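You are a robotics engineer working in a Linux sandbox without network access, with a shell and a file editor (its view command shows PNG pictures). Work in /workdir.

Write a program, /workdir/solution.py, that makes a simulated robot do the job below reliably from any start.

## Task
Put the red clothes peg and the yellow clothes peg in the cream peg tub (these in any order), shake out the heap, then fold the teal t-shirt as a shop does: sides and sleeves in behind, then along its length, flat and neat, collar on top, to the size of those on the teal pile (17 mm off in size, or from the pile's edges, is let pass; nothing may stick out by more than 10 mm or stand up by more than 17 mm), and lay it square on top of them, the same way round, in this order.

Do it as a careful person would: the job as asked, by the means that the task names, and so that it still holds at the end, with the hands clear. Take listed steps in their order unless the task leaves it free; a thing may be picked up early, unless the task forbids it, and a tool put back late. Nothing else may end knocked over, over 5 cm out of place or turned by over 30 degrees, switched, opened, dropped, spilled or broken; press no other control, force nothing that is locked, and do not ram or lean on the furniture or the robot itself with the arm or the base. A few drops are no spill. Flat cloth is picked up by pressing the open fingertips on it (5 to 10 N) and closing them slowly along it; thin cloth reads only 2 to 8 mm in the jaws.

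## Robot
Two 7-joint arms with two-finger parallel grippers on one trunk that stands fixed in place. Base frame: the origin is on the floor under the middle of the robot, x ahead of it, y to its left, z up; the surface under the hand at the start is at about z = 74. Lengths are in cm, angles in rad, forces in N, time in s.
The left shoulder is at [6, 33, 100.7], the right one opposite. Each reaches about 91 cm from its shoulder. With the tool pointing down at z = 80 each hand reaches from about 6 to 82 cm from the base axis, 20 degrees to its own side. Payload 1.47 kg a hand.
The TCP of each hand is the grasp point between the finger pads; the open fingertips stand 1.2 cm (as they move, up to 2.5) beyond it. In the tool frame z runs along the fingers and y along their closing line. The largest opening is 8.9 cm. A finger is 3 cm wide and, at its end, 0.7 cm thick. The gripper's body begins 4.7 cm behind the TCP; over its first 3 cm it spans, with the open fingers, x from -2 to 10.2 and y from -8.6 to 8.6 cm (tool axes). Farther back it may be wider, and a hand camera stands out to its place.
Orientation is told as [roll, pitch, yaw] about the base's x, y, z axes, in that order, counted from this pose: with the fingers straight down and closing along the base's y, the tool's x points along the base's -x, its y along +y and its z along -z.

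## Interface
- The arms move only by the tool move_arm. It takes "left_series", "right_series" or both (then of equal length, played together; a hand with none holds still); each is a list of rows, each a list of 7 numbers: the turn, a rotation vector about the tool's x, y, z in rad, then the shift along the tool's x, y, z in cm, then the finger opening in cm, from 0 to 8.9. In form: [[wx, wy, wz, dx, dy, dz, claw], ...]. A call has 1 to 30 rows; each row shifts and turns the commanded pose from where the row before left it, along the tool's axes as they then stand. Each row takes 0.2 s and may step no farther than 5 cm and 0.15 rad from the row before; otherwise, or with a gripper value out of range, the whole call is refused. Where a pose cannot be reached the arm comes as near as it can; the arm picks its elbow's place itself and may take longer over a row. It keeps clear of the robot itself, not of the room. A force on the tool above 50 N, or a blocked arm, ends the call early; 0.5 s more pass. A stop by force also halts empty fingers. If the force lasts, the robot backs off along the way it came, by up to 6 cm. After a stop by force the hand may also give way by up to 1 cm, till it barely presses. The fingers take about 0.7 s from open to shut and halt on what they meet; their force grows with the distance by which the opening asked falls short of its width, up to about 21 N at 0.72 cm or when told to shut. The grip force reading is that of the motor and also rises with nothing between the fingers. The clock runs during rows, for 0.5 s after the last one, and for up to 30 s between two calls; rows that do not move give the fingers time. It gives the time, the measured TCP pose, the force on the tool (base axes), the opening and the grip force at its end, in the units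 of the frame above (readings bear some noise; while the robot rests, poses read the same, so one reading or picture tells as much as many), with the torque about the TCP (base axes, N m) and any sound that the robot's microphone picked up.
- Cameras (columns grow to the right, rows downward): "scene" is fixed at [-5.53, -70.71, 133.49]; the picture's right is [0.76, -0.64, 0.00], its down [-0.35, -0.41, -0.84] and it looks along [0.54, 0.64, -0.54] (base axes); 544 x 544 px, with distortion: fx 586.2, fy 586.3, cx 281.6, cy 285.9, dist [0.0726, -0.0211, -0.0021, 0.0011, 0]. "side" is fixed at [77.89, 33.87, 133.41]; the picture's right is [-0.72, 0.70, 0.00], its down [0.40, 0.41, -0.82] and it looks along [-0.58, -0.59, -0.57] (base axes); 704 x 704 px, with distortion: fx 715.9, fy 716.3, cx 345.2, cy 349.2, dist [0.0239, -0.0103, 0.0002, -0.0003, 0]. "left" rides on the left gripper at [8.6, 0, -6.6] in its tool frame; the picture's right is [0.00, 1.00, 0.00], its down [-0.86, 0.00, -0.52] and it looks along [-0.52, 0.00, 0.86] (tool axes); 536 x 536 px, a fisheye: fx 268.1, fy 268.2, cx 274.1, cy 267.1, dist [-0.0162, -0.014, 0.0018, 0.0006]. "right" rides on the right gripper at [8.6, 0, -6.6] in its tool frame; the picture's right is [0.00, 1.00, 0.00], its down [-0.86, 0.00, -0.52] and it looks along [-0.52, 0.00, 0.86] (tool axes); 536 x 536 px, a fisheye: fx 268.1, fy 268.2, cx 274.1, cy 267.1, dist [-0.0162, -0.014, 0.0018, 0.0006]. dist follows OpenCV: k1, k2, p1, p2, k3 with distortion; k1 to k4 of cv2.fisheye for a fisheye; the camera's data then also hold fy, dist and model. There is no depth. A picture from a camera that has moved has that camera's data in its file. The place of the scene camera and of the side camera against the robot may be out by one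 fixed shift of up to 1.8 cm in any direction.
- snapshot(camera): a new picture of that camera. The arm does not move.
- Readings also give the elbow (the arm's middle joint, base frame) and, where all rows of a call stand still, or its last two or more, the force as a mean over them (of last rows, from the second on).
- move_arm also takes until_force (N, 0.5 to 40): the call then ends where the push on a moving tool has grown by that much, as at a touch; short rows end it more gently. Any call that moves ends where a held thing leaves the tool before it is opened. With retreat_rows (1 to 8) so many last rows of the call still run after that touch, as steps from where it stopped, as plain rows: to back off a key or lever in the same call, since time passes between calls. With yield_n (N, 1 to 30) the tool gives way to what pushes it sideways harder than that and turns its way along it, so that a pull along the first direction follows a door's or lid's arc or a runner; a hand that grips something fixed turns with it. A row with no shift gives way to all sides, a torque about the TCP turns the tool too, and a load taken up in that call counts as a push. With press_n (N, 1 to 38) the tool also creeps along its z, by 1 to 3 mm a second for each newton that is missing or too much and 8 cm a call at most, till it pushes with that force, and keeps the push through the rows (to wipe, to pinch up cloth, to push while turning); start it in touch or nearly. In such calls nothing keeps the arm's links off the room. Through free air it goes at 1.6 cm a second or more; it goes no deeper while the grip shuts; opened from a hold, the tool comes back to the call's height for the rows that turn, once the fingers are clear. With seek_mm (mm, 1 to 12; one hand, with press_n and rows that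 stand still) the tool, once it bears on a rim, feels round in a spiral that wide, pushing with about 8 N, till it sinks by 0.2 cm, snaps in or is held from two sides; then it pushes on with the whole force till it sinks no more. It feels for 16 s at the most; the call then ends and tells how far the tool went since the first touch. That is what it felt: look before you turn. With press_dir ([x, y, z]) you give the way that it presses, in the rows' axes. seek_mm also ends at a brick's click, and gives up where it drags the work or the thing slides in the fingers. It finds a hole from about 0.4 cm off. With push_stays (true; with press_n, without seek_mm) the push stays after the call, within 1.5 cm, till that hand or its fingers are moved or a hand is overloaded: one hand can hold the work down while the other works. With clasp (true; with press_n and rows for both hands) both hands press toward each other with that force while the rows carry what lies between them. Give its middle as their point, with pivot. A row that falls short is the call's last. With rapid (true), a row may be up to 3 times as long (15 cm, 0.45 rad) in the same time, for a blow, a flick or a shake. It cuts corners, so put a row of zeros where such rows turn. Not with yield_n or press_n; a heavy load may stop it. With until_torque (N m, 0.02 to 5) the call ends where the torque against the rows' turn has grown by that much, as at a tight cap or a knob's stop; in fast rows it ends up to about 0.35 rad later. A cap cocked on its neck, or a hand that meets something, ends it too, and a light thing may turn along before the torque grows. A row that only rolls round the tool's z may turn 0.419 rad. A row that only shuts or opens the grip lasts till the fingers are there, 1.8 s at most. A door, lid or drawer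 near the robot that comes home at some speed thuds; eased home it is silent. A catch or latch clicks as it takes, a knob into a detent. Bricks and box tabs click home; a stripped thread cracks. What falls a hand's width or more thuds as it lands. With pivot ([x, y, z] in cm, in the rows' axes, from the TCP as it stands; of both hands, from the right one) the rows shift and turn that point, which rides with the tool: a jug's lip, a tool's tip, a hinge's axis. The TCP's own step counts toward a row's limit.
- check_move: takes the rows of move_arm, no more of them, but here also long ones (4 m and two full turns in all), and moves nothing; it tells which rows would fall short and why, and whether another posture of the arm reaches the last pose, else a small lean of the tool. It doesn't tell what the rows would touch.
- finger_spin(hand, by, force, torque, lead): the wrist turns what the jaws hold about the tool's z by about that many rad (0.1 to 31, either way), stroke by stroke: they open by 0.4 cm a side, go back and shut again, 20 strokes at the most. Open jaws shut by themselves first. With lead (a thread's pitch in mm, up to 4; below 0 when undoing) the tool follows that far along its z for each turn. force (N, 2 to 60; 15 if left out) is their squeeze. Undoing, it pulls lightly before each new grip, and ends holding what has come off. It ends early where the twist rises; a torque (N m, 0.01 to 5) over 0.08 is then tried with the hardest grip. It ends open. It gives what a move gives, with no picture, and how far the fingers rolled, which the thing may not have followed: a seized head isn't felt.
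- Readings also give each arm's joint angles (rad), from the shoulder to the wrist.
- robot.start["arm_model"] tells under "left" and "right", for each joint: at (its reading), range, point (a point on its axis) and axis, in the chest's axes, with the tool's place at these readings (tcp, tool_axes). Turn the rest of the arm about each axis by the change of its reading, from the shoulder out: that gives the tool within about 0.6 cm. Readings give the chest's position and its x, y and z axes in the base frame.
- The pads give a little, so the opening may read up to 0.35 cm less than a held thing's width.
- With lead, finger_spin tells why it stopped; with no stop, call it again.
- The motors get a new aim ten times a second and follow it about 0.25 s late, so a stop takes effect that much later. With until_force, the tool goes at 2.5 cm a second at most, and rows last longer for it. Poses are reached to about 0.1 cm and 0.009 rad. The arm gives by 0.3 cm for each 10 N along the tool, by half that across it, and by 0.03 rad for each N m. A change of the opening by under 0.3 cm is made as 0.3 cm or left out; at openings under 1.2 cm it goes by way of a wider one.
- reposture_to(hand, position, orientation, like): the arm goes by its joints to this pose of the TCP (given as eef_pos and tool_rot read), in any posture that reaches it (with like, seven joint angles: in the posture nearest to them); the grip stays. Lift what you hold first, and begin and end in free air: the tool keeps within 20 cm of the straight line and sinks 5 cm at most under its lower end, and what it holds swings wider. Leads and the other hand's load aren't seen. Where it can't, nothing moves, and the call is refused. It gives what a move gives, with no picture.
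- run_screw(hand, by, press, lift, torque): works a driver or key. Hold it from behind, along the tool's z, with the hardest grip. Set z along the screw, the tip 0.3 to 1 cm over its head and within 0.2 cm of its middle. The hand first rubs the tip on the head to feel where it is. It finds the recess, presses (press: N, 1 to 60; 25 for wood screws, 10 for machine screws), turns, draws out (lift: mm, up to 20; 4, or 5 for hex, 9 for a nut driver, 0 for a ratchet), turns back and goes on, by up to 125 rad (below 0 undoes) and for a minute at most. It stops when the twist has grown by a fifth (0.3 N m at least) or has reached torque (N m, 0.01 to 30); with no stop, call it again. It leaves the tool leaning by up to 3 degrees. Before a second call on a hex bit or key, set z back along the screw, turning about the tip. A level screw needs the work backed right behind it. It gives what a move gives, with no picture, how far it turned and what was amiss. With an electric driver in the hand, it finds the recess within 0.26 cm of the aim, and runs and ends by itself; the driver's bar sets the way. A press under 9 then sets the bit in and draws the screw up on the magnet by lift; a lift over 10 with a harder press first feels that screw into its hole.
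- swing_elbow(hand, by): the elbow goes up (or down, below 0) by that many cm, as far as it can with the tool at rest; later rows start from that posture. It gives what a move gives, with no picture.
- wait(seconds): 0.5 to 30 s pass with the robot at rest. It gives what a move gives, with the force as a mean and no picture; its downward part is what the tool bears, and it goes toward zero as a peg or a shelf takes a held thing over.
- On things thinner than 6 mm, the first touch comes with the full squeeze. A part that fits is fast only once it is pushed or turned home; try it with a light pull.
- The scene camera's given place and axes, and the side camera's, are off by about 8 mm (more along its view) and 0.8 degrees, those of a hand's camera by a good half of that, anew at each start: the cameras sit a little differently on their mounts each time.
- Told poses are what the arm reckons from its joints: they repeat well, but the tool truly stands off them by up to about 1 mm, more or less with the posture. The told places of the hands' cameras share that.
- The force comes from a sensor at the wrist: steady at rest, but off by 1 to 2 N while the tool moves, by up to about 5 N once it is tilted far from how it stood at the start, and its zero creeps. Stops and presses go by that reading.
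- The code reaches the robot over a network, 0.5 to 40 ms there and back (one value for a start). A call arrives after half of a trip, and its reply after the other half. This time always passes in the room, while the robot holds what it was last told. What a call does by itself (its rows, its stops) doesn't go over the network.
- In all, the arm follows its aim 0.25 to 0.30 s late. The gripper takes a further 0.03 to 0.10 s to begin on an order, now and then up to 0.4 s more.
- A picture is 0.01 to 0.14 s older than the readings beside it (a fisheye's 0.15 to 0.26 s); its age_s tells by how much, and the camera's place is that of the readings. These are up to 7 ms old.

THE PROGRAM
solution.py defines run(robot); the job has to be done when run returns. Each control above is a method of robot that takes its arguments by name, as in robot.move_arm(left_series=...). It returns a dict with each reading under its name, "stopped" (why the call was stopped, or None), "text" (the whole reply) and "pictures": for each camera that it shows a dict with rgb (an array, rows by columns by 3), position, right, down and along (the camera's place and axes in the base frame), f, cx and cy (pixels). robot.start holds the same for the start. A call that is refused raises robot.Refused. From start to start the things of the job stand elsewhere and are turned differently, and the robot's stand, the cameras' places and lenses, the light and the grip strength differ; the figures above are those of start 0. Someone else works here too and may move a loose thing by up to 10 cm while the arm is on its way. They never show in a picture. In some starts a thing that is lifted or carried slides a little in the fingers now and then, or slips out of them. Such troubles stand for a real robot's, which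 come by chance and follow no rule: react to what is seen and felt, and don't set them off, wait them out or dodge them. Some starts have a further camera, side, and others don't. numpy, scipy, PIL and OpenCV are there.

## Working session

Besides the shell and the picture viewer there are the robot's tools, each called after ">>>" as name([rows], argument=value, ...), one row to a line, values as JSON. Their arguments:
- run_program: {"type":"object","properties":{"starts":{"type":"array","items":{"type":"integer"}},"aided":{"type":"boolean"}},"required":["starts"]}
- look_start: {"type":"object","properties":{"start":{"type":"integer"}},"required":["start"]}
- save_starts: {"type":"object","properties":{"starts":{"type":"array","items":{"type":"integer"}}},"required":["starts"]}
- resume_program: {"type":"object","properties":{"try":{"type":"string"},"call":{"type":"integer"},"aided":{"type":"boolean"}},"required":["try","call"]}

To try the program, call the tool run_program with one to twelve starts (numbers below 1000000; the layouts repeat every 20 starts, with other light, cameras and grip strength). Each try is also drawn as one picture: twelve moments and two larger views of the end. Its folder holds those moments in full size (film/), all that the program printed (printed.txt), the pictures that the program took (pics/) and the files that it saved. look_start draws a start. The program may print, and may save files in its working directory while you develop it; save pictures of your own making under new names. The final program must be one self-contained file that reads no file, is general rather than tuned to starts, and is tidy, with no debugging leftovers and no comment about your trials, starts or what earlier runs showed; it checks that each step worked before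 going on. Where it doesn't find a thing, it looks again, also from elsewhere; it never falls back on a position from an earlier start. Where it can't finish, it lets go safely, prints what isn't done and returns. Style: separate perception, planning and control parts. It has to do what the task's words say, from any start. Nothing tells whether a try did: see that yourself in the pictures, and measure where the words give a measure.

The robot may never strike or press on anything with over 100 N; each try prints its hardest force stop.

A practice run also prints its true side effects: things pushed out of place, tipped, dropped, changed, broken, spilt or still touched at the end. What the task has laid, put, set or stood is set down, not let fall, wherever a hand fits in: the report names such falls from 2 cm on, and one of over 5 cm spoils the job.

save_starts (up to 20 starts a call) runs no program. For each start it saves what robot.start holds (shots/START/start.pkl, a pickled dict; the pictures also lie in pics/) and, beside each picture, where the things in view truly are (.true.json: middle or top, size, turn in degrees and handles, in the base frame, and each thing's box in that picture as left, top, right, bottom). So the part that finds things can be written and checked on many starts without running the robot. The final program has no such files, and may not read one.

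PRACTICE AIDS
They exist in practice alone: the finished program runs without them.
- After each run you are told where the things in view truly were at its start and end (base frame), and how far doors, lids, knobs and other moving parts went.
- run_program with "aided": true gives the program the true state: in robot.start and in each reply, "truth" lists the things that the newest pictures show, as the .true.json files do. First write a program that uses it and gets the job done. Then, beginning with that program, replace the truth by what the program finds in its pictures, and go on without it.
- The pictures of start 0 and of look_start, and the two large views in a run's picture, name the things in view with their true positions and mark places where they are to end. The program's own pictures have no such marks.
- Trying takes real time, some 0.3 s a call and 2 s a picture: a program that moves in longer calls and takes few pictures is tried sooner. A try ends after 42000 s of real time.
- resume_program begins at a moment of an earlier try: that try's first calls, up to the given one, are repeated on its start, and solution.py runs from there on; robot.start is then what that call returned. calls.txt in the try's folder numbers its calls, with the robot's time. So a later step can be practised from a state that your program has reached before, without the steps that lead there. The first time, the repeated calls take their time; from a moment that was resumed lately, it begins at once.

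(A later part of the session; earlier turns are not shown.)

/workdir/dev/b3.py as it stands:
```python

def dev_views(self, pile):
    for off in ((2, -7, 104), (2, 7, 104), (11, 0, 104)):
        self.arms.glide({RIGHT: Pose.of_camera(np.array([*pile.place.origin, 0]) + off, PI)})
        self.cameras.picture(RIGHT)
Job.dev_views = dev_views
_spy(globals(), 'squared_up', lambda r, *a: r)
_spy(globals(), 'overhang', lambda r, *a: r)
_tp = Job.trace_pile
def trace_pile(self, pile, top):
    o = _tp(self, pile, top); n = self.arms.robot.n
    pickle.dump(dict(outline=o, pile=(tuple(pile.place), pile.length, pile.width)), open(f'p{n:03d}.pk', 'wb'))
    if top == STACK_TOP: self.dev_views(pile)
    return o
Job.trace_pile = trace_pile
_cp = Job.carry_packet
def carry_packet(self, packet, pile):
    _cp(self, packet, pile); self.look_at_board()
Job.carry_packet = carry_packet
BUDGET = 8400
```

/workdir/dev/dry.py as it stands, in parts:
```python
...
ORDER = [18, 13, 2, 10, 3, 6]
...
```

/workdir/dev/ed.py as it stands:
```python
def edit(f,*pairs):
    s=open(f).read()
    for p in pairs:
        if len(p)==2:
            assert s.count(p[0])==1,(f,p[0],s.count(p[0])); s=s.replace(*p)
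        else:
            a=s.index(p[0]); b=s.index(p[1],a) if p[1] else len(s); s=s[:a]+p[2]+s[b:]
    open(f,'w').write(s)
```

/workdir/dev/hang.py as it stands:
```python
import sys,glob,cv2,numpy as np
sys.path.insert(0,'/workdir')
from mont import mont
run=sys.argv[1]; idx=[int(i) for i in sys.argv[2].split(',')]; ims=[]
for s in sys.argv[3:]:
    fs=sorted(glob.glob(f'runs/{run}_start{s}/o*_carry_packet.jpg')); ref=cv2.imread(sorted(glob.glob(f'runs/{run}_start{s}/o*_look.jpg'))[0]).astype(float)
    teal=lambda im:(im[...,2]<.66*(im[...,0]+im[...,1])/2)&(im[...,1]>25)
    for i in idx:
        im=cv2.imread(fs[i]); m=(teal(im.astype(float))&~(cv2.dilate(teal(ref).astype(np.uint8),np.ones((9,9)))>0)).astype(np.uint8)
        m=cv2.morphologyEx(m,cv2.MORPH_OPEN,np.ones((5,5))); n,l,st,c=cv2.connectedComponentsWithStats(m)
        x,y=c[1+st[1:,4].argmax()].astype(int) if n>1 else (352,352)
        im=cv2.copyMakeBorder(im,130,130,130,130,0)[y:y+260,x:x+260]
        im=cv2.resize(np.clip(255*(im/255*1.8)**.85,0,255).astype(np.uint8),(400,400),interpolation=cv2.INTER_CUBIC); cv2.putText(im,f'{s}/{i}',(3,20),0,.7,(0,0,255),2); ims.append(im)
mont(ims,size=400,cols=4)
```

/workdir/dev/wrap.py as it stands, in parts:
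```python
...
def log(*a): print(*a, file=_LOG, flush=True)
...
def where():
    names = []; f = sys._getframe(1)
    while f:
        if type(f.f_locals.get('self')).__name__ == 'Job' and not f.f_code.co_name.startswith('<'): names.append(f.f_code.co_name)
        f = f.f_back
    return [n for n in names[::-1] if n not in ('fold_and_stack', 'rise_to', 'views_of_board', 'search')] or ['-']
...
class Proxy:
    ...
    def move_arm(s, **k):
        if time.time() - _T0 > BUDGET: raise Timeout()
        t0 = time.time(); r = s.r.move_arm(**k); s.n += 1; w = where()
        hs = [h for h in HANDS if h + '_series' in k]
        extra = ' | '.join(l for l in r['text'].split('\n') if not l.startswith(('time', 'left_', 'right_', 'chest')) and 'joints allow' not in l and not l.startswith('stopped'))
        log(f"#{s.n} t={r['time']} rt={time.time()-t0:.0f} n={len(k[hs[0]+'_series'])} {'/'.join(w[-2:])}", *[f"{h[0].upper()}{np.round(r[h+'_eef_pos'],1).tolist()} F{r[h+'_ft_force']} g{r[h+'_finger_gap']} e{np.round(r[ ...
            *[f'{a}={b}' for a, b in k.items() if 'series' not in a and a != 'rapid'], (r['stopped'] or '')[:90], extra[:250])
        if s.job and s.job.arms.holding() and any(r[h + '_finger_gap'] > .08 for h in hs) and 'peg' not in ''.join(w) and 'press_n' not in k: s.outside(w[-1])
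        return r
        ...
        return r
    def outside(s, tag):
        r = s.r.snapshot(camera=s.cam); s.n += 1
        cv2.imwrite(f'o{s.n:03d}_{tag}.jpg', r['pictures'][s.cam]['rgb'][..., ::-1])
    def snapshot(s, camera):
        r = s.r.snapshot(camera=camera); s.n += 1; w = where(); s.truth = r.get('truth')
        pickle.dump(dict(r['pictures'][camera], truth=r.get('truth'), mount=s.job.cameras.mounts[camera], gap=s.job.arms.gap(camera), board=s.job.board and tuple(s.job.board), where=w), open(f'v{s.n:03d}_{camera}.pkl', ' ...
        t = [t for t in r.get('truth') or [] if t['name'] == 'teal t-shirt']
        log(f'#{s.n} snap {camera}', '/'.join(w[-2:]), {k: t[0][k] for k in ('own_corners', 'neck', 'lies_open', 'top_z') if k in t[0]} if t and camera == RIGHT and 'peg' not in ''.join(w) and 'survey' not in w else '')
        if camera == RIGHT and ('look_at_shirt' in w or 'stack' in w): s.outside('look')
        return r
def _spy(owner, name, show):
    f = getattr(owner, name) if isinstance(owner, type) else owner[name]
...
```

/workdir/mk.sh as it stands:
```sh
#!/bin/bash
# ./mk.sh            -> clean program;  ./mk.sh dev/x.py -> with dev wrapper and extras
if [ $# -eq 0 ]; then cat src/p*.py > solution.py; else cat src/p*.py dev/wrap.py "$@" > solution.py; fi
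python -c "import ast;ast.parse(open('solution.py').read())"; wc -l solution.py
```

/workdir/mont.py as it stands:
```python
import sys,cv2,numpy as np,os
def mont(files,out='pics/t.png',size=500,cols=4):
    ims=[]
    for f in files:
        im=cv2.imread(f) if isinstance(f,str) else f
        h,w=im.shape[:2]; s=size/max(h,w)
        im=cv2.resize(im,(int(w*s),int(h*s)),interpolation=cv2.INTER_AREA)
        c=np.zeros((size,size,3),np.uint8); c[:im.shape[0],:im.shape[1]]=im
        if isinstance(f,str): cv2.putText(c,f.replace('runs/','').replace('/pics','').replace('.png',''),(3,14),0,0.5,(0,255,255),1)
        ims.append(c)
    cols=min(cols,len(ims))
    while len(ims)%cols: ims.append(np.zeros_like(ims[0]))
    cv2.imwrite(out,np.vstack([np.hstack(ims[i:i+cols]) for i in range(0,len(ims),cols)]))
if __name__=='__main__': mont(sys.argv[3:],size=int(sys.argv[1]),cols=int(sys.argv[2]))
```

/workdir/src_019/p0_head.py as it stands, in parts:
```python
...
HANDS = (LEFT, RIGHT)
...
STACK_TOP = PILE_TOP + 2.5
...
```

```bash
cd /workdir && python - <<'EOF'
exec(open('dev/ed.py').read())
edit('dev/wrap.py',("    def outside(s, tag):","    def snapshot(",'''    def outside(s, tag):
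        for cam in ([c for c in ('scene', 'side') if c in s.start['pictures']] if tag == 'carry_packet' else [s.cam]):
            p = s.r.snapshot(camera=cam)['pictures'][cam]; s.n += 1; im = p['rgb'][..., ::-1]
            if tag == 'carry_packet':
                c = np.mean([s.job.arms.aim[h][:3] if False else s.last[h + '_eef_pos'] for h in HANDS], 0); c[2] = max(c[2] - 11, 80)
                q = (c - p['position']) @ np.array([p['right'], p['down'], p['along']]).T; k = 400 / 36 * q[2] / p['f']
                u, v = q[0] / q[2] * p['f'] + p['cx'], q[1] / q[2] * p['f'] + p['cy']
                im = cv2.warpAffine(np.ascontiguousarray(im), np.array([[k, 0, 200 - k * u], [0, k, 200 - k * v]]), (400, 400), flags=cv2.INTER_CUBIC)
                cv2.imwrite(f'o{s.n:03d}_{cam}_{tag}.jpg', im)
            else: cv2.imwrite(f'o{s.n:03d}_{tag}.jpg', im)
'''),("s.n += 1; w = where()\n        hs =","s.n += 1; w = where(); s.last = r\n        hs ="))
open('dev/hang.py','w').write('''import sys,glob,cv2,numpy as np
sys.path.insert(0,'/workdir')
from mont import mont
run,cam=sys.argv[1:3]; idx=[int(i) for i in sys.argv[3].split(',')]; ims=[]
for s in sys.argv[4:]:
    fs=sorted(glob.glob(f'runs/{run}_start{s}/o*_{cam}_carry_packet.jpg'))
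    for i in idx if fs else []:
        im=cv2.imread(fs[i]); im=np.clip(255*(im/255*1.6)**.85,0,255).astype(np.uint8); cv2.putText(im,f'{s}/{i}',(3,20),0,.7,(0,0,255),2); ims.append(im)
mont(ims,size=400 if len(ims)<=12 else 266,cols=4 if len(ims)<=12 else 6)
''')
b=open('dev/b3.py').read()
b=b.replace("    if top == STACK_TOP: self.dev_views(pile)\n","").replace("BUDGET = 8400","""ORDER = [101, 108, 113, 111, 102, 104, 105, 112, 100, 117, 109, 110]
def variant(n):
    global HEM_CREASE
    HEM_CREASE = [8.3, 9.05][ORDER.index(n) % 2]; log('VAR', HEM_CREASE)
pat_poses = lambda pile: []
MOST_OVERHANG = 9
BUDGET = 8400""")
open('dev/b4.py','w').write(b)
EOF
./mk.sh dev/b4.py; rm -rf src_021; cp -r src src_021; python - <<'EOF'
import pickle
s=pickle.load(open('/workdir/shots/0/start.pkl','rb')); print({k:list(v) for k,v in s['pictures'].items()}['scene'])
EOF
```

```text
1457 solution.py
['position', 'right', 'down', 'along', 'f', 'cx', 'cy', 'fy', 'dist', 'model', 'age_s', 'rgb']
```

>>> run_program(starts=[101,108,113,111,102,104,105,112,100,117,109,110], aided=true)

```text
start 101: the program ran to its end; ended at 214 s after 165 calls; force stops 0; side effects: none; picture: runs/021_start101/film.png
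truly, at the start (base frame, cm): red clothes peg middle [38.3, -33.5, 75.6], turned -95.0 degrees; peg tub top [49.2, -38.2, 75.2], turned -99.0 degrees; yellow clothes peg middle [35.2, -39.7, 75.6], turned -104.0 degrees; teal t-shirt middle [44.9, 0.3, 77.0], its own corners (two of the hem, then the upper outer ends) [[37.8, -0.5, 74.2], [43.3, 0.1, 74.1], [48.5, -9.9, 74.1], [38.9, 7.8, 74.1]], the middle of its top edge [53.5, -2.4, 74.4], 20% lying open; folded teal t-shirt middle [39.1, -55.0, 77.9], turned -97.0 degrees; folded teal t-shirt middle [40.1, -55.4, 75.8], turned -100.0 degrees; plywood shirt board middle [40.6, -48.5, 74.4], turned -99.0 degrees; cream peg tub middle [49.2, -38.2, 76.8], turned -99.0 degrees
truly, at the end (base frame, cm): red clothes peg middle [49.7, -36.6, 76.0], turned -98.0 degrees; peg tub top [49.2, -38.4, 75.2], turned -98.0 degrees; yellow clothes peg middle [49.1, -39.9, 76.0], turned -97.0 degrees; teal t-shirt middle [39.4, -54.5, 80.0], its own corners (two of the hem, then the upper outer ends) [[51.1, -45.7, 75.7], [46.5, -61.9, 80.0], [39.8, -60.6, 79.9], [49.2, -50.3, 79.4]], the middle of its top edge [50.0, -58.0, 79.1], 31% lying open; folded teal t-shirt middle [39.1, -55.3, 77.9], turned -97.0 degrees; folded teal t-shirt middle [40.1, -55.7, 75.8], turned -100.0 degrees; plywood shirt board middle [40.6, -48.8, 74.4], turned -98.0 degrees; cream peg tub middle [49.2, -38.4, 76.8], turned -98.0 degrees; pink washing tub middle [60.5, 33.7, 77.5], turned 17.0 degrees

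start 108: the program ran to its end; ended at 224 s after 178 calls; force stops 0; side effects: none; picture: runs/021_start108/film.png
truly, at the start (base frame, cm): red clothes peg middle [37.8, -29.9, 75.6], turned 140.0 degrees; peg tub top [48.6, -34.7, 75.2], turned -88.0 degrees; yellow clothes peg middle [37.2, -37.6, 75.6], turned -84.0 degrees; teal t-shirt middle [43.1, -2.3, 77.0], its own corners (two of the hem, then the upper outer ends) [[50.2, -1.5, 74.2], [44.7, -2.1, 74.1], [39.5, 7.9, 74.1], [49.1, -9.8, 74.1]], the middle of its top edge [34.5, 0.4, 74.4], 20% lying open; folded teal t-shirt middle [41.9, -53.1, 77.9], turned -86.0 degrees; folded teal t-shirt middle [43.0, -52.5, 75.8], turned -89.0 degrees; plywood shirt board middle [42.1, -46.5, 74.4], turned -88.0 degrees; cream peg tub middle [48.6, -34.7, 76.8], turned -88.0 degrees
truly, at the end (base frame, cm): red clothes peg middle [48.7, -33.0, 76.0], turned 93.0 degrees; peg tub top [48.7, -34.8, 75.2], turned -87.0 degrees; yellow clothes peg middle [48.9, -36.3, 76.0], turned -87.0 degrees; teal t-shirt middle [41.2, -53.3, 80.4], its own corners (two of the hem, then the upper outer ends) [[50.8, -45.8, 79.7], [48.9, -58.0, 79.7], [42.8, -60.7, 80.5], [45.0, -55.2, 81.8]], the middle of its top edge [53.3, -52.2, 79.0], 30% lying open; folded teal t-shirt middle [42.1, -53.3, 77.9], turned -86.0 degrees; folded teal t-shirt middle [43.3, -52.7, 75.8], turned -89.0 degrees; plywood shirt board middle [42.3, -46.7, 74.4], turned -87.0 degrees; cream peg tub middle [48.7, -34.8, 76.8], turned -87.0 degrees

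start 113: the program ran to its end; ended at 240 s after 184 calls; force stops 0; side effects: none; picture: runs/021_start113/film.png
truly, at the start (base frame, cm): red clothes peg middle [37.2, -38.1, 75.6], turned -92.0 degrees; peg tub top [48.3, -42.3, 75.2], turned -96.0 degrees; yellow clothes peg middle [37.6, -42.8, 75.6], turned 75.0 degrees; teal t-shirt middle [43.1, -7.2, 77.0], its own corners (two of the hem, then the upper outer ends) [[50.2, -6.5, 74.2], [44.7, -7.1, 74.1], [39.5, 2.9, 74.1], [49.1, -14.8, 74.1]], the middle of its top edge [34.5, -4.6, 74.4], 20% lying open; folded teal t-shirt middle [38.9, -59.6, 77.9], turned -95.0 degrees; cream peg tub middle [48.3, -42.3, 76.8], turned -96.0 degrees; plywood shirt board middle [40.1, -53.0, 74.4], turned -96.0 degrees; folded teal t-shirt middle [39.9, -59.8, 75.8], turned -97.0 degrees; pink washing tub middle [63.4, 26.5, 77.5], turned -8.0 degrees
truly, at the end (base frame, cm): red clothes peg middle [48.7, -41.1, 76.0], turned -95.0 degrees; peg tub top [48.3, -42.7, 75.2], turned -97.0 degrees; yellow clothes peg middle [47.9, -44.2, 76.0], turned 84.0 degrees; teal t-shirt middle [38.1, -59.5, 80.2], its own corners (two of the hem, then the upper outer ends) [[49.2, -53.9, 79.5], [47.1, -65.3, 79.7], [39.3, -68.5, 80.0], [43.4, -60.7, 80.3]], the middle of its top edge [49.4, -60.9, 79.1], 29% lying open; folded teal t-shirt middle [38.6, -59.8, 77.9], turned -96.0 degrees; folded teal t-shirt middle [39.6, -60.1, 75.8], turned -98.0 degrees; plywood shirt board middle [40.0, -53.3, 74.4], turned -97.0 degrees; cream peg tub middle [48.3, -42.7, 76.8], turned -97.0 degrees; pink washing tub middle [63.4, 26.5, 77.5], turned -8.0 degrees

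start 111: the program ran to its end; ended at 230 s after 179 calls; force stops 0; side effects: none; picture: runs/021_start111/film.png
truly, at the start (base frame, cm): red clothes peg middle [37.7, -38.2, 75.6], turned -126.0 degrees; peg tub top [47.1, -40.9, 75.2], turned -89.0 degrees; yellow clothes peg middle [35.7, -43.6, 75.6], turned -85.0 degrees; teal t-shirt middle [43.1, -7.3, 77.0], its own corners (two of the hem, then the upper outer ends) [[50.2, -6.5, 74.2], [44.7, -7.1, 74.1], [39.5, 2.9, 74.1], [49.1, -14.8, 74.1]], the middle of its top edge [34.5, -4.6, 74.4], 20% lying open; folded teal t-shirt middle [40.0, -59.2, 77.9], turned -88.0 degrees; folded teal t-shirt middle [41.0, -58.7, 75.8], turned -90.0 degrees; plywood shirt board middle [40.4, -52.5, 74.4], turned -89.0 degrees; cream peg tub middle [47.1, -40.9, 76.8], turned -89.0 degrees
truly, at the end (base frame, cm): red clothes peg middle [47.0, -39.7, 76.0], turned -89.0 degrees; peg tub top [47.2, -41.4, 75.2], turned -90.0 degrees; yellow clothes peg middle [47.3, -43.0, 76.0], turned -90.0 degrees; teal t-shirt middle [38.8, -59.9, 80.3], its own corners (two of the hem, then the upper outer ends) [[48.3, -55.0, 79.3], [48.7, -65.9, 79.9], [40.9, -65.7, 79.9], [42.4, -59.4, 79.7]], the middle of its top edge [50.4, -61.5, 79.2], 30% lying open; folded teal t-shirt middle [39.7, -59.6, 77.9], turned -89.0 degrees; folded teal t-shirt middle [40.7, -59.1, 75.8], turned -91.0 degrees; plywood shirt board middle [40.2, -52.9, 74.4], turned -90.0 degrees; cream peg tub middle [47.2, -41.4, 76.8], turned -90.0 degrees

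start 102: the program ran to its end; ended at 215 s after 166 calls; force stops 0; side effects: none; picture: runs/021_start102/film.png
truly, at the start (base frame, cm): red clothes peg middle [36.0, -35.6, 75.6], turned -85.0 degrees; peg tub top [47.5, -38.5, 75.2], turned -89.0 degrees; yellow clothes peg middle [36.1, -41.1, 75.6], turned -85.0 degrees; teal t-shirt middle [44.9, -4.7, 77.0], its own corners (two of the hem, then the upper outer ends) [[37.8, -5.5, 74.2], [43.3, -4.9, 74.1], [48.5, -14.9, 74.1], [38.9, 2.8, 74.1]], the middle of its top edge [53.5, -7.4, 74.4], 20% lying open; folded teal t-shirt middle [40.2, -56.8, 77.9], turned -88.0 degrees; folded teal t-shirt middle [41.2, -56.3, 75.8], turned -91.0 degrees; plywood shirt board middle [40.6, -50.1, 74.4], turned -89.0 degrees; cream peg tub middle [47.5, -38.5, 76.8], turned -89.0 degrees; pink washing tub middle [67.0, 27.5, 77.5], turned -1.0 degrees
truly, at the end (base frame, cm): red clothes peg middle [47.7, -37.2, 76.0], turned -90.0 degrees; peg tub top [47.6, -38.9, 75.2], turned -90.0 degrees; yellow clothes peg middle [47.5, -40.5, 76.0], turned -92.0 degrees; teal t-shirt middle [39.7, -57.2, 80.4], its own corners (two of the hem, then the upper outer ends) [[48.2, -52.1, 79.1], [48.4, -65.4, 79.4], [43.7, -58.3, 79.4], [42.0, -55.7, 81.0]], the middle of its top edge [51.2, -58.7, 79.0], 29% lying open; folded teal t-shirt middle [40.0, -57.0, 77.9], turned -89.0 degrees; folded teal t-shirt middle [41.0, -56.6, 75.8], turned -92.0 degrees; plywood shirt board middle [40.5, -50.3, 74.4], turned -90.0 degrees; cream peg tub middle [47.6, -38.9, 76.8], turned -90.0 degrees; pink washing tub middle [67.0, 27.5, 77.5], turned -1.0 degrees

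start 104: the program ran to its end; ended at 218 s after 169 calls; force stops 0; side effects: none; picture: runs/021_start104/film.png
truly, at the start (base frame, cm): red clothes peg middle [38.2, -33.7, 75.6], turned -88.0 degrees; peg tub top [49.6, -37.1, 75.2], turned -92.0 degrees; yellow clothes peg middle [38.0, -39.1, 75.6], turned -88.0 degrees; teal t-shirt middle [44.9, 0.3, 77.0], its own corners (two of the hem, then the upper outer ends) [[37.8, -0.5, 74.2], [43.3, 0.1, 74.1], [48.5, -9.9, 74.1], [38.9, 7.8, 74.1]], the middle of its top edge [53.5, -2.4, 74.4], 20% lying open; folded teal t-shirt middle [41.3, -55.0, 77.9], turned -91.0 degrees; folded teal t-shirt middle [42.3, -54.8, 75.8], turned -94.0 degrees; plywood shirt board middle [42.1, -48.3, 74.4], turned -92.0 degrees; cream peg tub middle [49.6, -37.1, 76.8], turned -92.0 degrees
truly, at the end (base frame, cm): red clothes peg middle [49.7, -35.7, 76.0], turned -93.0 degrees; peg tub top [49.6, -37.5, 75.2], turned -93.0 degrees; yellow clothes peg middle [49.6, -39.1, 76.0], turned -91.0 degrees; teal t-shirt middle [40.1, -54.9, 80.2], its own corners (two of the hem, then the upper outer ends) [[50.5, -50.8, 79.6], [49.3, -60.9, 79.7], [43.1, -56.6, 80.2], [39.7, -55.0, 81.1]], the middle of its top edge [51.4, -55.5, 79.1], 29% lying open; folded teal t-shirt middle [41.2, -55.3, 77.9], turned -92.0 degrees; folded teal t-shirt middle [42.3, -55.1, 75.8], turned -94.0 degrees; plywood shirt board middle [42.1, -48.6, 74.4], turned -93.0 degrees; cream peg tub middle [49.6, -37.5, 76.8], turned -93.0 degrees

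start 105: the program ran to its end; ended at 210 s after 165 calls; force stops 0; side effects: none; picture: runs/021_start105/film.png
truly, at the start (base frame, cm): red clothes peg middle [35.3, -33.8, 75.6], turned -80.0 degrees; peg tub top [47.1, -35.6, 75.2], turned -84.0 degrees; yellow clothes peg middle [35.9, -39.3, 75.6], turned -80.0 degrees; teal t-shirt middle [44.9, 0.3, 77.0], its own corners (two of the hem, then the upper outer ends) [[37.8, -0.5, 74.2], [43.3, 0.1, 74.1], [48.5, -9.9, 74.1], [38.9, 7.8, 74.1]], the middle of its top edge [53.5, -2.4, 74.4], 20% lying open; folded teal t-shirt middle [41.4, -54.5, 77.9], turned -83.0 degrees; folded teal t-shirt middle [42.6, -53.5, 75.8], turned -86.0 degrees; plywood shirt board middle [41.2, -47.8, 74.4], turned -84.0 degrees; cream peg tub middle [47.1, -35.6, 76.8], turned -84.0 degrees
truly, at the end (base frame, cm): red clothes peg middle [47.2, -34.2, 76.0], turned -85.0 degrees; peg tub top [47.2, -36.0, 75.2], turned -85.0 degrees; yellow clothes peg middle [47.4, -37.5, 76.0], turned -85.0 degrees; teal t-shirt middle [40.2, -54.9, 80.2], its own corners (two of the hem, then the upper outer ends) [[49.9, -46.2, 79.7], [49.4, -59.4, 79.6], [43.6, -61.1, 80.4], [44.6, -57.6, 81.4]], the middle of its top edge [51.4, -54.3, 79.2], 29% lying open; folded teal t-shirt middle [41.4, -54.7, 77.9], turned -84.0 degrees; folded teal t-shirt middle [42.6, -53.9, 75.8], turned -86.0 degrees; plywood shirt board middle [41.3, -48.0, 74.4], turned -85.0 degrees; cream peg tub middle [47.2, -36.0, 76.8], turned -85.0 degrees

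start 112: the program ran to its end; ended at 237 s after 180 calls; force stops 0; side effects: none; picture: runs/021_start112/film.png
truly, at the start (base frame, cm): red clothes peg middle [42.2, -37.5, 75.6], turned -86.0 degrees; peg tub top [53.7, -40.6, 75.2], turned -90.0 degrees; yellow clothes peg middle [39.8, -42.5, 75.6], turned -92.0 degrees; teal t-shirt middle [48.1, -7.3, 77.0], its own corners (two of the hem, then the upper outer ends) [[55.2, -6.5, 74.2], [49.7, -7.1, 74.1], [44.5, 2.9, 74.1], [54.1, -14.8, 74.1]], the middle of its top edge [39.5, -4.6, 74.4], 20% lying open; folded teal t-shirt middle [46.1, -58.7, 77.9], turned -89.0 degrees; folded teal t-shirt middle [47.1, -58.3, 75.8], turned -91.0 degrees; plywood shirt board middle [46.7, -52.0, 74.4], turned -90.0 degrees; cream peg tub middle [53.7, -40.6, 76.8], turned -90.0 degrees
truly, at the end (base frame, cm): red clothes peg middle [53.9, -39.5, 76.0], turned -89.0 degrees; peg tub top [53.6, -41.1, 75.2], turned -91.0 degrees; yellow clothes peg middle [53.6, -42.8, 76.0], turned -89.0 degrees; teal t-shirt middle [45.0, -58.9, 80.1], its own corners (two of the hem, then the upper outer ends) [[55.3, -49.2, 77.9], [54.4, -67.0, 79.4], [46.4, -61.8, 79.4], [48.0, -62.3, 81.1]], the middle of its top edge [56.8, -58.3, 79.1], 31% lying open; folded teal t-shirt middle [45.8, -59.2, 77.9], turned -90.0 degrees; folded teal t-shirt middle [46.8, -58.9, 75.8], turned -92.0 degrees; plywood shirt board middle [46.4, -52.5, 74.4], turned -91.0 degrees; cream peg tub middle [53.6, -41.1, 76.8], turned -91.0 degrees

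start 100: the program ran to its end; ended at 212 s after 166 calls; force stops 0; side effects: none; picture: runs/021_start100/film.png
truly, at the start (base frame, cm): red clothes peg middle [39.1, -31.4, 75.6], turned -86.0 degrees; peg tub top [50.6, -34.5, 75.2], turned -90.0 degrees; yellow clothes peg middle [39.1, -36.9, 75.6], turned -86.0 degrees; teal t-shirt middle [44.9, 0.3, 77.0], its own corners (two of the hem, then the upper outer ends) [[37.8, -0.5, 74.2], [43.3, 0.1, 74.1], [48.5, -9.9, 74.1], [38.9, 7.8, 74.1]], the middle of its top edge [53.5, -2.4, 74.4], 20% lying open; folded teal t-shirt middle [43.0, -52.6, 77.9], turned -89.0 degrees; cream peg tub middle [50.6, -34.5, 76.8], turned -90.0 degrees; plywood shirt board middle [43.6, -45.9, 74.4], turned -90.0 degrees; folded teal t-shirt middle [44.1, -52.2, 75.8], turned -92.0 degrees; pink washing tub middle [70.4, 34.8, 77.5], turned 13.0 degrees
truly, at the end (base frame, cm): red clothes peg middle [50.9, -33.0, 76.0], turned -89.0 degrees; peg tub top [50.8, -34.8, 75.2], turned -90.0 degrees; yellow clothes peg middle [50.9, -36.4, 76.0], turned -89.0 degrees; teal t-shirt middle [42.4, -52.7, 80.2], its own corners (two of the hem, then the upper outer ends) [[53.7, -44.3, 80.1], [51.2, -60.7, 79.4], [47.6, -56.5, 80.5], [42.5, -55.5, 80.8]], the middle of its top edge [53.8, -51.6, 79.1], 29% lying open; folded teal t-shirt middle [43.2, -52.9, 77.9], turned -89.0 degrees; folded teal t-shirt middle [44.2, -52.6, 75.8], turned -92.0 degrees; plywood shirt board middle [43.7, -46.3, 74.4], turned -90.0 degrees; cream peg tub middle [50.8, -34.8, 76.8], turned -90.0 degrees

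start 117: the program ran to its end; ended at 210 s after 164 calls; force stops 0; side effects: none; picture: runs/021_start117/film.png
truly, at the start (base frame, cm): red clothes peg middle [34.6, -39.5, 75.6], turned -82.0 degrees; peg tub top [46.3, -41.7, 75.2], turned -86.0 degrees; yellow clothes peg middle [35.0, -45.0, 75.6], turned -82.0 degrees; teal t-shirt middle [44.9, -4.7, 77.0], its own corners (two of the hem, then the upper outer ends) [[37.8, -5.5, 74.2], [43.3, -4.9, 74.1], [48.5, -14.9, 74.1], [38.9, 2.8, 74.1]], the middle of its top edge [53.5, -7.4, 74.4], 20% lying open; folded teal t-shirt middle [40.0, -60.4, 77.9], turned -85.0 degrees; folded teal t-shirt middle [41.2, -59.6, 75.8], turned -88.0 degrees; plywood shirt board middle [40.0, -53.7, 74.4], turned -86.0 degrees; cream peg tub middle [46.3, -41.7, 76.8], turned -86.0 degrees
truly, at the end (base frame, cm): red clothes peg middle [46.7, -40.2, 76.0], turned -86.0 degrees; peg tub top [46.5, -42.0, 75.2], turned -85.0 degrees; yellow clothes peg middle [46.8, -43.5, 76.0], turned -85.0 degrees; teal t-shirt middle [39.9, -60.6, 80.2], its own corners (two of the hem, then the upper outer ends) [[49.8, -51.1, 79.5], [49.6, -67.0, 79.5], [44.2, -64.2, 80.6], [41.9, -62.2, 81.8]], the middle of its top edge [51.1, -59.0, 79.1], 29% lying open; folded teal t-shirt middle [40.6, -60.8, 77.9], turned -84.0 degrees; folded teal t-shirt middle [41.8, -59.9, 75.8], turned -86.0 degrees; plywood shirt board middle [40.6, -54.1, 74.4], turned -85.0 degrees; cream peg tub middle [46.5, -42.0, 76.8], turned -85.0 degrees; pink washing tub middle [59.0, 32.3, 77.5], turned -3.0 degrees

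start 109: the program ran to its end; ended at 222 s after 178 calls; force stops 0; side effects: none; picture: runs/021_start109/film.png
truly, at the start (base frame, cm): red clothes peg middle [37.0, -30.7, 75.6], turned -85.0 degrees; peg tub top [48.5, -33.6, 75.2], turned -89.0 degrees; yellow clothes peg middle [37.1, -36.2, 75.6], turned -85.0 degrees; teal t-shirt middle [43.1, -2.3, 77.0], its own corners (two of the hem, then the upper outer ends) [[50.2, -1.5, 74.2], [44.7, -2.1, 74.1], [39.5, 7.9, 74.1], [49.1, -9.8, 74.1]], the middle of its top edge [34.5, 0.4, 74.4], 20% lying open; folded teal t-shirt middle [41.3, -51.8, 77.9], turned -88.0 degrees; folded teal t-shirt middle [42.3, -51.4, 75.8], turned -90.0 degrees; plywood shirt board middle [41.7, -45.2, 74.4], turned -89.0 degrees; cream peg tub middle [48.5, -33.6, 76.8], turned -89.0 degrees
truly, at the end (base frame, cm): red clothes peg middle [48.7, -32.0, 76.0], turned -89.0 degrees; peg tub top [48.6, -33.8, 75.2], turned -89.0 degrees; yellow clothes peg middle [49.0, -35.3, 76.0], turned -86.0 degrees; teal t-shirt middle [40.3, -51.4, 80.2], its own corners (two of the hem, then the upper outer ends) [[48.7, -41.6, 78.5], [50.6, -58.2, 80.1], [41.3, -58.9, 80.2], [43.3, -53.3, 80.1]], the middle of its top edge [51.7, -51.0, 79.2], 30% lying open; folded teal t-shirt middle [41.3, -52.1, 77.9], turned -88.0 degrees; folded teal t-shirt middle [42.3, -51.6, 75.8], turned -91.0 degrees; plywood shirt board middle [41.8, -45.4, 74.4], turned -89.0 degrees; cream peg tub middle [48.6, -33.8, 76.8], turned -89.0 degrees

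start 110: the program ran to its end; ended at 233 s after 178 calls; force stops 0; side effects: none; picture: runs/021_start110/film.png
truly, at the start (base frame, cm): red clothes peg middle [32.8, -31.8, 75.6], turned 84.0 degrees; peg tub top [48.8, -34.7, 75.2], turned -89.0 degrees; yellow clothes peg middle [34.9, -36.7, 75.6], turned 117.0 degrees; teal t-shirt middle [43.1, -2.2, 77.0], its own corners (two of the hem, then the upper outer ends) [[50.2, -1.5, 74.2], [44.7, -2.1, 74.1], [39.5, 7.9, 74.1], [49.1, -9.8, 74.1]], the middle of its top edge [34.5, 0.4, 74.4], 20% lying open; folded teal t-shirt middle [41.5, -53.0, 77.9], turned -88.0 degrees; folded teal t-shirt middle [42.5, -52.5, 75.8], turned -91.0 degrees; plywood shirt board middle [42.0, -46.3, 74.4], turned -89.0 degrees; cream peg tub middle [48.8, -34.7, 76.8], turned -89.0 degrees
truly, at the end (base frame, cm): red clothes peg middle [48.6, -33.0, 76.0], turned 90.0 degrees; peg tub top [48.9, -34.8, 75.2], turned -89.0 degrees; yellow clothes peg middle [48.9, -36.3, 76.0], turned 92.0 degrees; teal t-shirt middle [40.3, -52.7, 80.2], its own corners (two of the hem, then the upper outer ends) [[50.7, -44.5, 79.9], [49.9, -58.5, 79.9], [42.7, -59.7, 80.1], [43.5, -54.9, 81.0]], the middle of its top edge [52.0, -52.0, 79.1], 29% lying open; folded teal t-shirt middle [41.6, -53.1, 77.9], turned -88.0 degrees; folded teal t-shirt middle [42.6, -52.6, 75.8], turned -91.0 degrees; plywood shirt board middle [42.0, -46.4, 74.4], turned -89.0 degrees; cream peg tub middle [48.9, -34.8, 76.8], turned -89.0 degrees; pink washing tub middle [55.5, 33.7, 77.5], turned 19.0 degrees
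```

```bash
cd /workdir; S="101 108 113 111 102 104 105 112 100 117 109 110"; for s in $S; do echo "$s $(grep -h 'VAR\|overhang\|Mishap\|^END' runs/021_start$s/log.txt | cut -c1-20 | tr '\n' ' ') $(grep -h "packet_frame" runs/021_start$s/log.txt | sed 's/array//g; s/.*len//')"; done; python dev/fin.py 021 carry_packet $S
```

```text
101 VAR 8.3    > overhang 4.0346 END 6313  ', ([ 0.02, 20.59]), ([ 0.34, 21.51]), 'w', ([-8.77,  9.1 ]), ([-9.06,  9.22]))
108 VAR 9.05    > overhang 1.5254 END 6388  ', ([ 0.1 , 20.72]), ([ 0.11, 20.37]), 'w', ([-9.4 ,  9.49]), ([-9.42,  9.49]))
113 VAR 8.3    > overhang 2.4114 END 6532  ', ([-0.2 , 20.61]), ([ 0.5 , 21.78]), 'w', ([-8.75,  8.95]), ([-8.9 ,  9.11]))
111 VAR 9.05    > overhang 2.0908 END 6499  ', ([-0.18, 20.8 ]), ([ 0.51, 21.03]), 'w', ([-9.39,  9.68]), ([-9.56,  9.8 ]))
102 VAR 8.3    > overhang 1.8162 END 6325  ', ([ 0.3 , 20.88]), ([-0.25, 20.43]), 'w', ([-8.08,  8.38]), ([-8.25,  8.59]))
104 VAR 9.05    > overhang 0.9117 END 6861  ', ([ 0.05, 21.06]), ([ 0.1, 21.1]), 'w', ([-9.22,  9.32]), ([-9.25,  9.33]))
105 VAR 8.3    > overhang 1.7762 END 6079  ', ([-0.04, 20.81]), ([ 0.28, 20.84]), 'w', ([-8.82,  8.89]), ([-9.11,  9.2 ]))
112 VAR 9.05    > overhang 1.8998 END 6481  ', ([-0.21, 20.66]), ([ 0.4 , 21.57]), 'w', ([-9.14,  9.48]), ([-8.99,  9.22]))
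100 VAR 8.3    > overhang 1.7456 END 6211  ', ([-0.15, 21.3 ]), ([ 0.16, 21.78]), 'w', ([-8.82,  9.15]), ([-8.83,  9.02]))
117 VAR 9.05    > overhang 1.5728 END 6177  ', ([ 0.02, 20.58]), ([ 0.44, 21.46]), 'w', ([-9.02,  9.  ]), ([-9.  ,  8.98]))
109 VAR 8.3    > overhang 2.9574 END 6420  ', ([ 0.23, 21.23]), ([-0.09, 20.93]), 'w', ([-8.93,  8.95]), ([-9.06,  8.93]))
110 VAR 9.05    > overhang 1.9585 END 6497  ', ([ 0.01, 21.31]), ([ 0.17, 21.32]), 'w', ([-9.09,  9.06]), ([-9.23,  9.21]))
101 corners [[-11.0, -8.5], [10.0, -9.8], [10.8, 11.6], [-8.6, 9.5]] top 82.3 neck [11.  -1.4] hem [[10.7, 11.0], [8.1, -5.5]]
108 corners [[-10.0, 9.6], [-10.4, -9.3], [9.9, -8.3], [9.1, 10.2]] top 83.0 neck [11.2  0.3] hem [[9.2, 6.9], [6.4, -5.0]]
113 corners [[-10.8, -8.0], [10.1, -9.0], [8.8, 11.2], [-9.8, 9.2]] top 82.2 neck [10.8 -0.1] hem [[9.9, 6.8], [8.9, -4.6]]
111 corners [[-10.1, 9.4], [-10.8, -8.9], [9.8, -9.6], [9.2, 8.5]] top 82.6 neck [10.6 -2.2] hem [[8.7, 4.4], [8.9, -6.5]]
102 corners [[-10.3, -7.7], [10.0, -10.6], [10.6, 7.9], [-9.7, 8.3]] top 82.6 neck [11.2 -1.9] hem [[8.4, 4.8], [8.4, -8.5]]
104 corners [[-10.9, -8.4], [9.7, -8.7], [9.4, 9.7], [-9.9, 10.3]] top 82.4 neck [10.2 -0. ] hem [[9.1, 4.7], [8.1, -5.5]]
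105 corners [[-10.3, 9.6], [-11.6, -8.1], [8.9, -10.2], [8.3, 10.6]] top 82.4 neck [10.  -0.7] hem [[9.5, 7.5], [7.4, -5.5]]
112 corners [[-9.9, 10.0], [-10.8, -8.2], [8.0, -10.1], [9.3, 11.9]] top 82.2 neck [11.   0.8] hem [[9.7, 9.9], [8.5, -7.9]]
100 corners [[-10.1, 9.7], [-9.8, -8.6], [10.6, -7.8], [10.0, 10.5]] top 82.5 neck [10.7  1.1] hem [[10.7, 8.4], [7.9, -7.9]]
117 corners [[-10.0, 9.4], [-10.1, -8.8], [10.5, -7.8], [9.2, 10.8]] top 82.6 neck [10.6  0.7] hem [[10.1, 8.7], [8.3, -7.1]]
109 corners [[-11.0, 9.1], [-10.4, -8.1], [9.5, -8.1], [8.2, 11.1]] top 82.2 neck [10.3  0.6] hem [[7.7, 10.1], [9.1, -6.5]]
110 corners [[-10.9, 8.5], [-10.3, -9.0], [9.9, -7.4], [8.5, 11.0]] top 82.3 neck [10.4  0.6] hem [[9.4, 8.2], [8.2, -5.7]]
```

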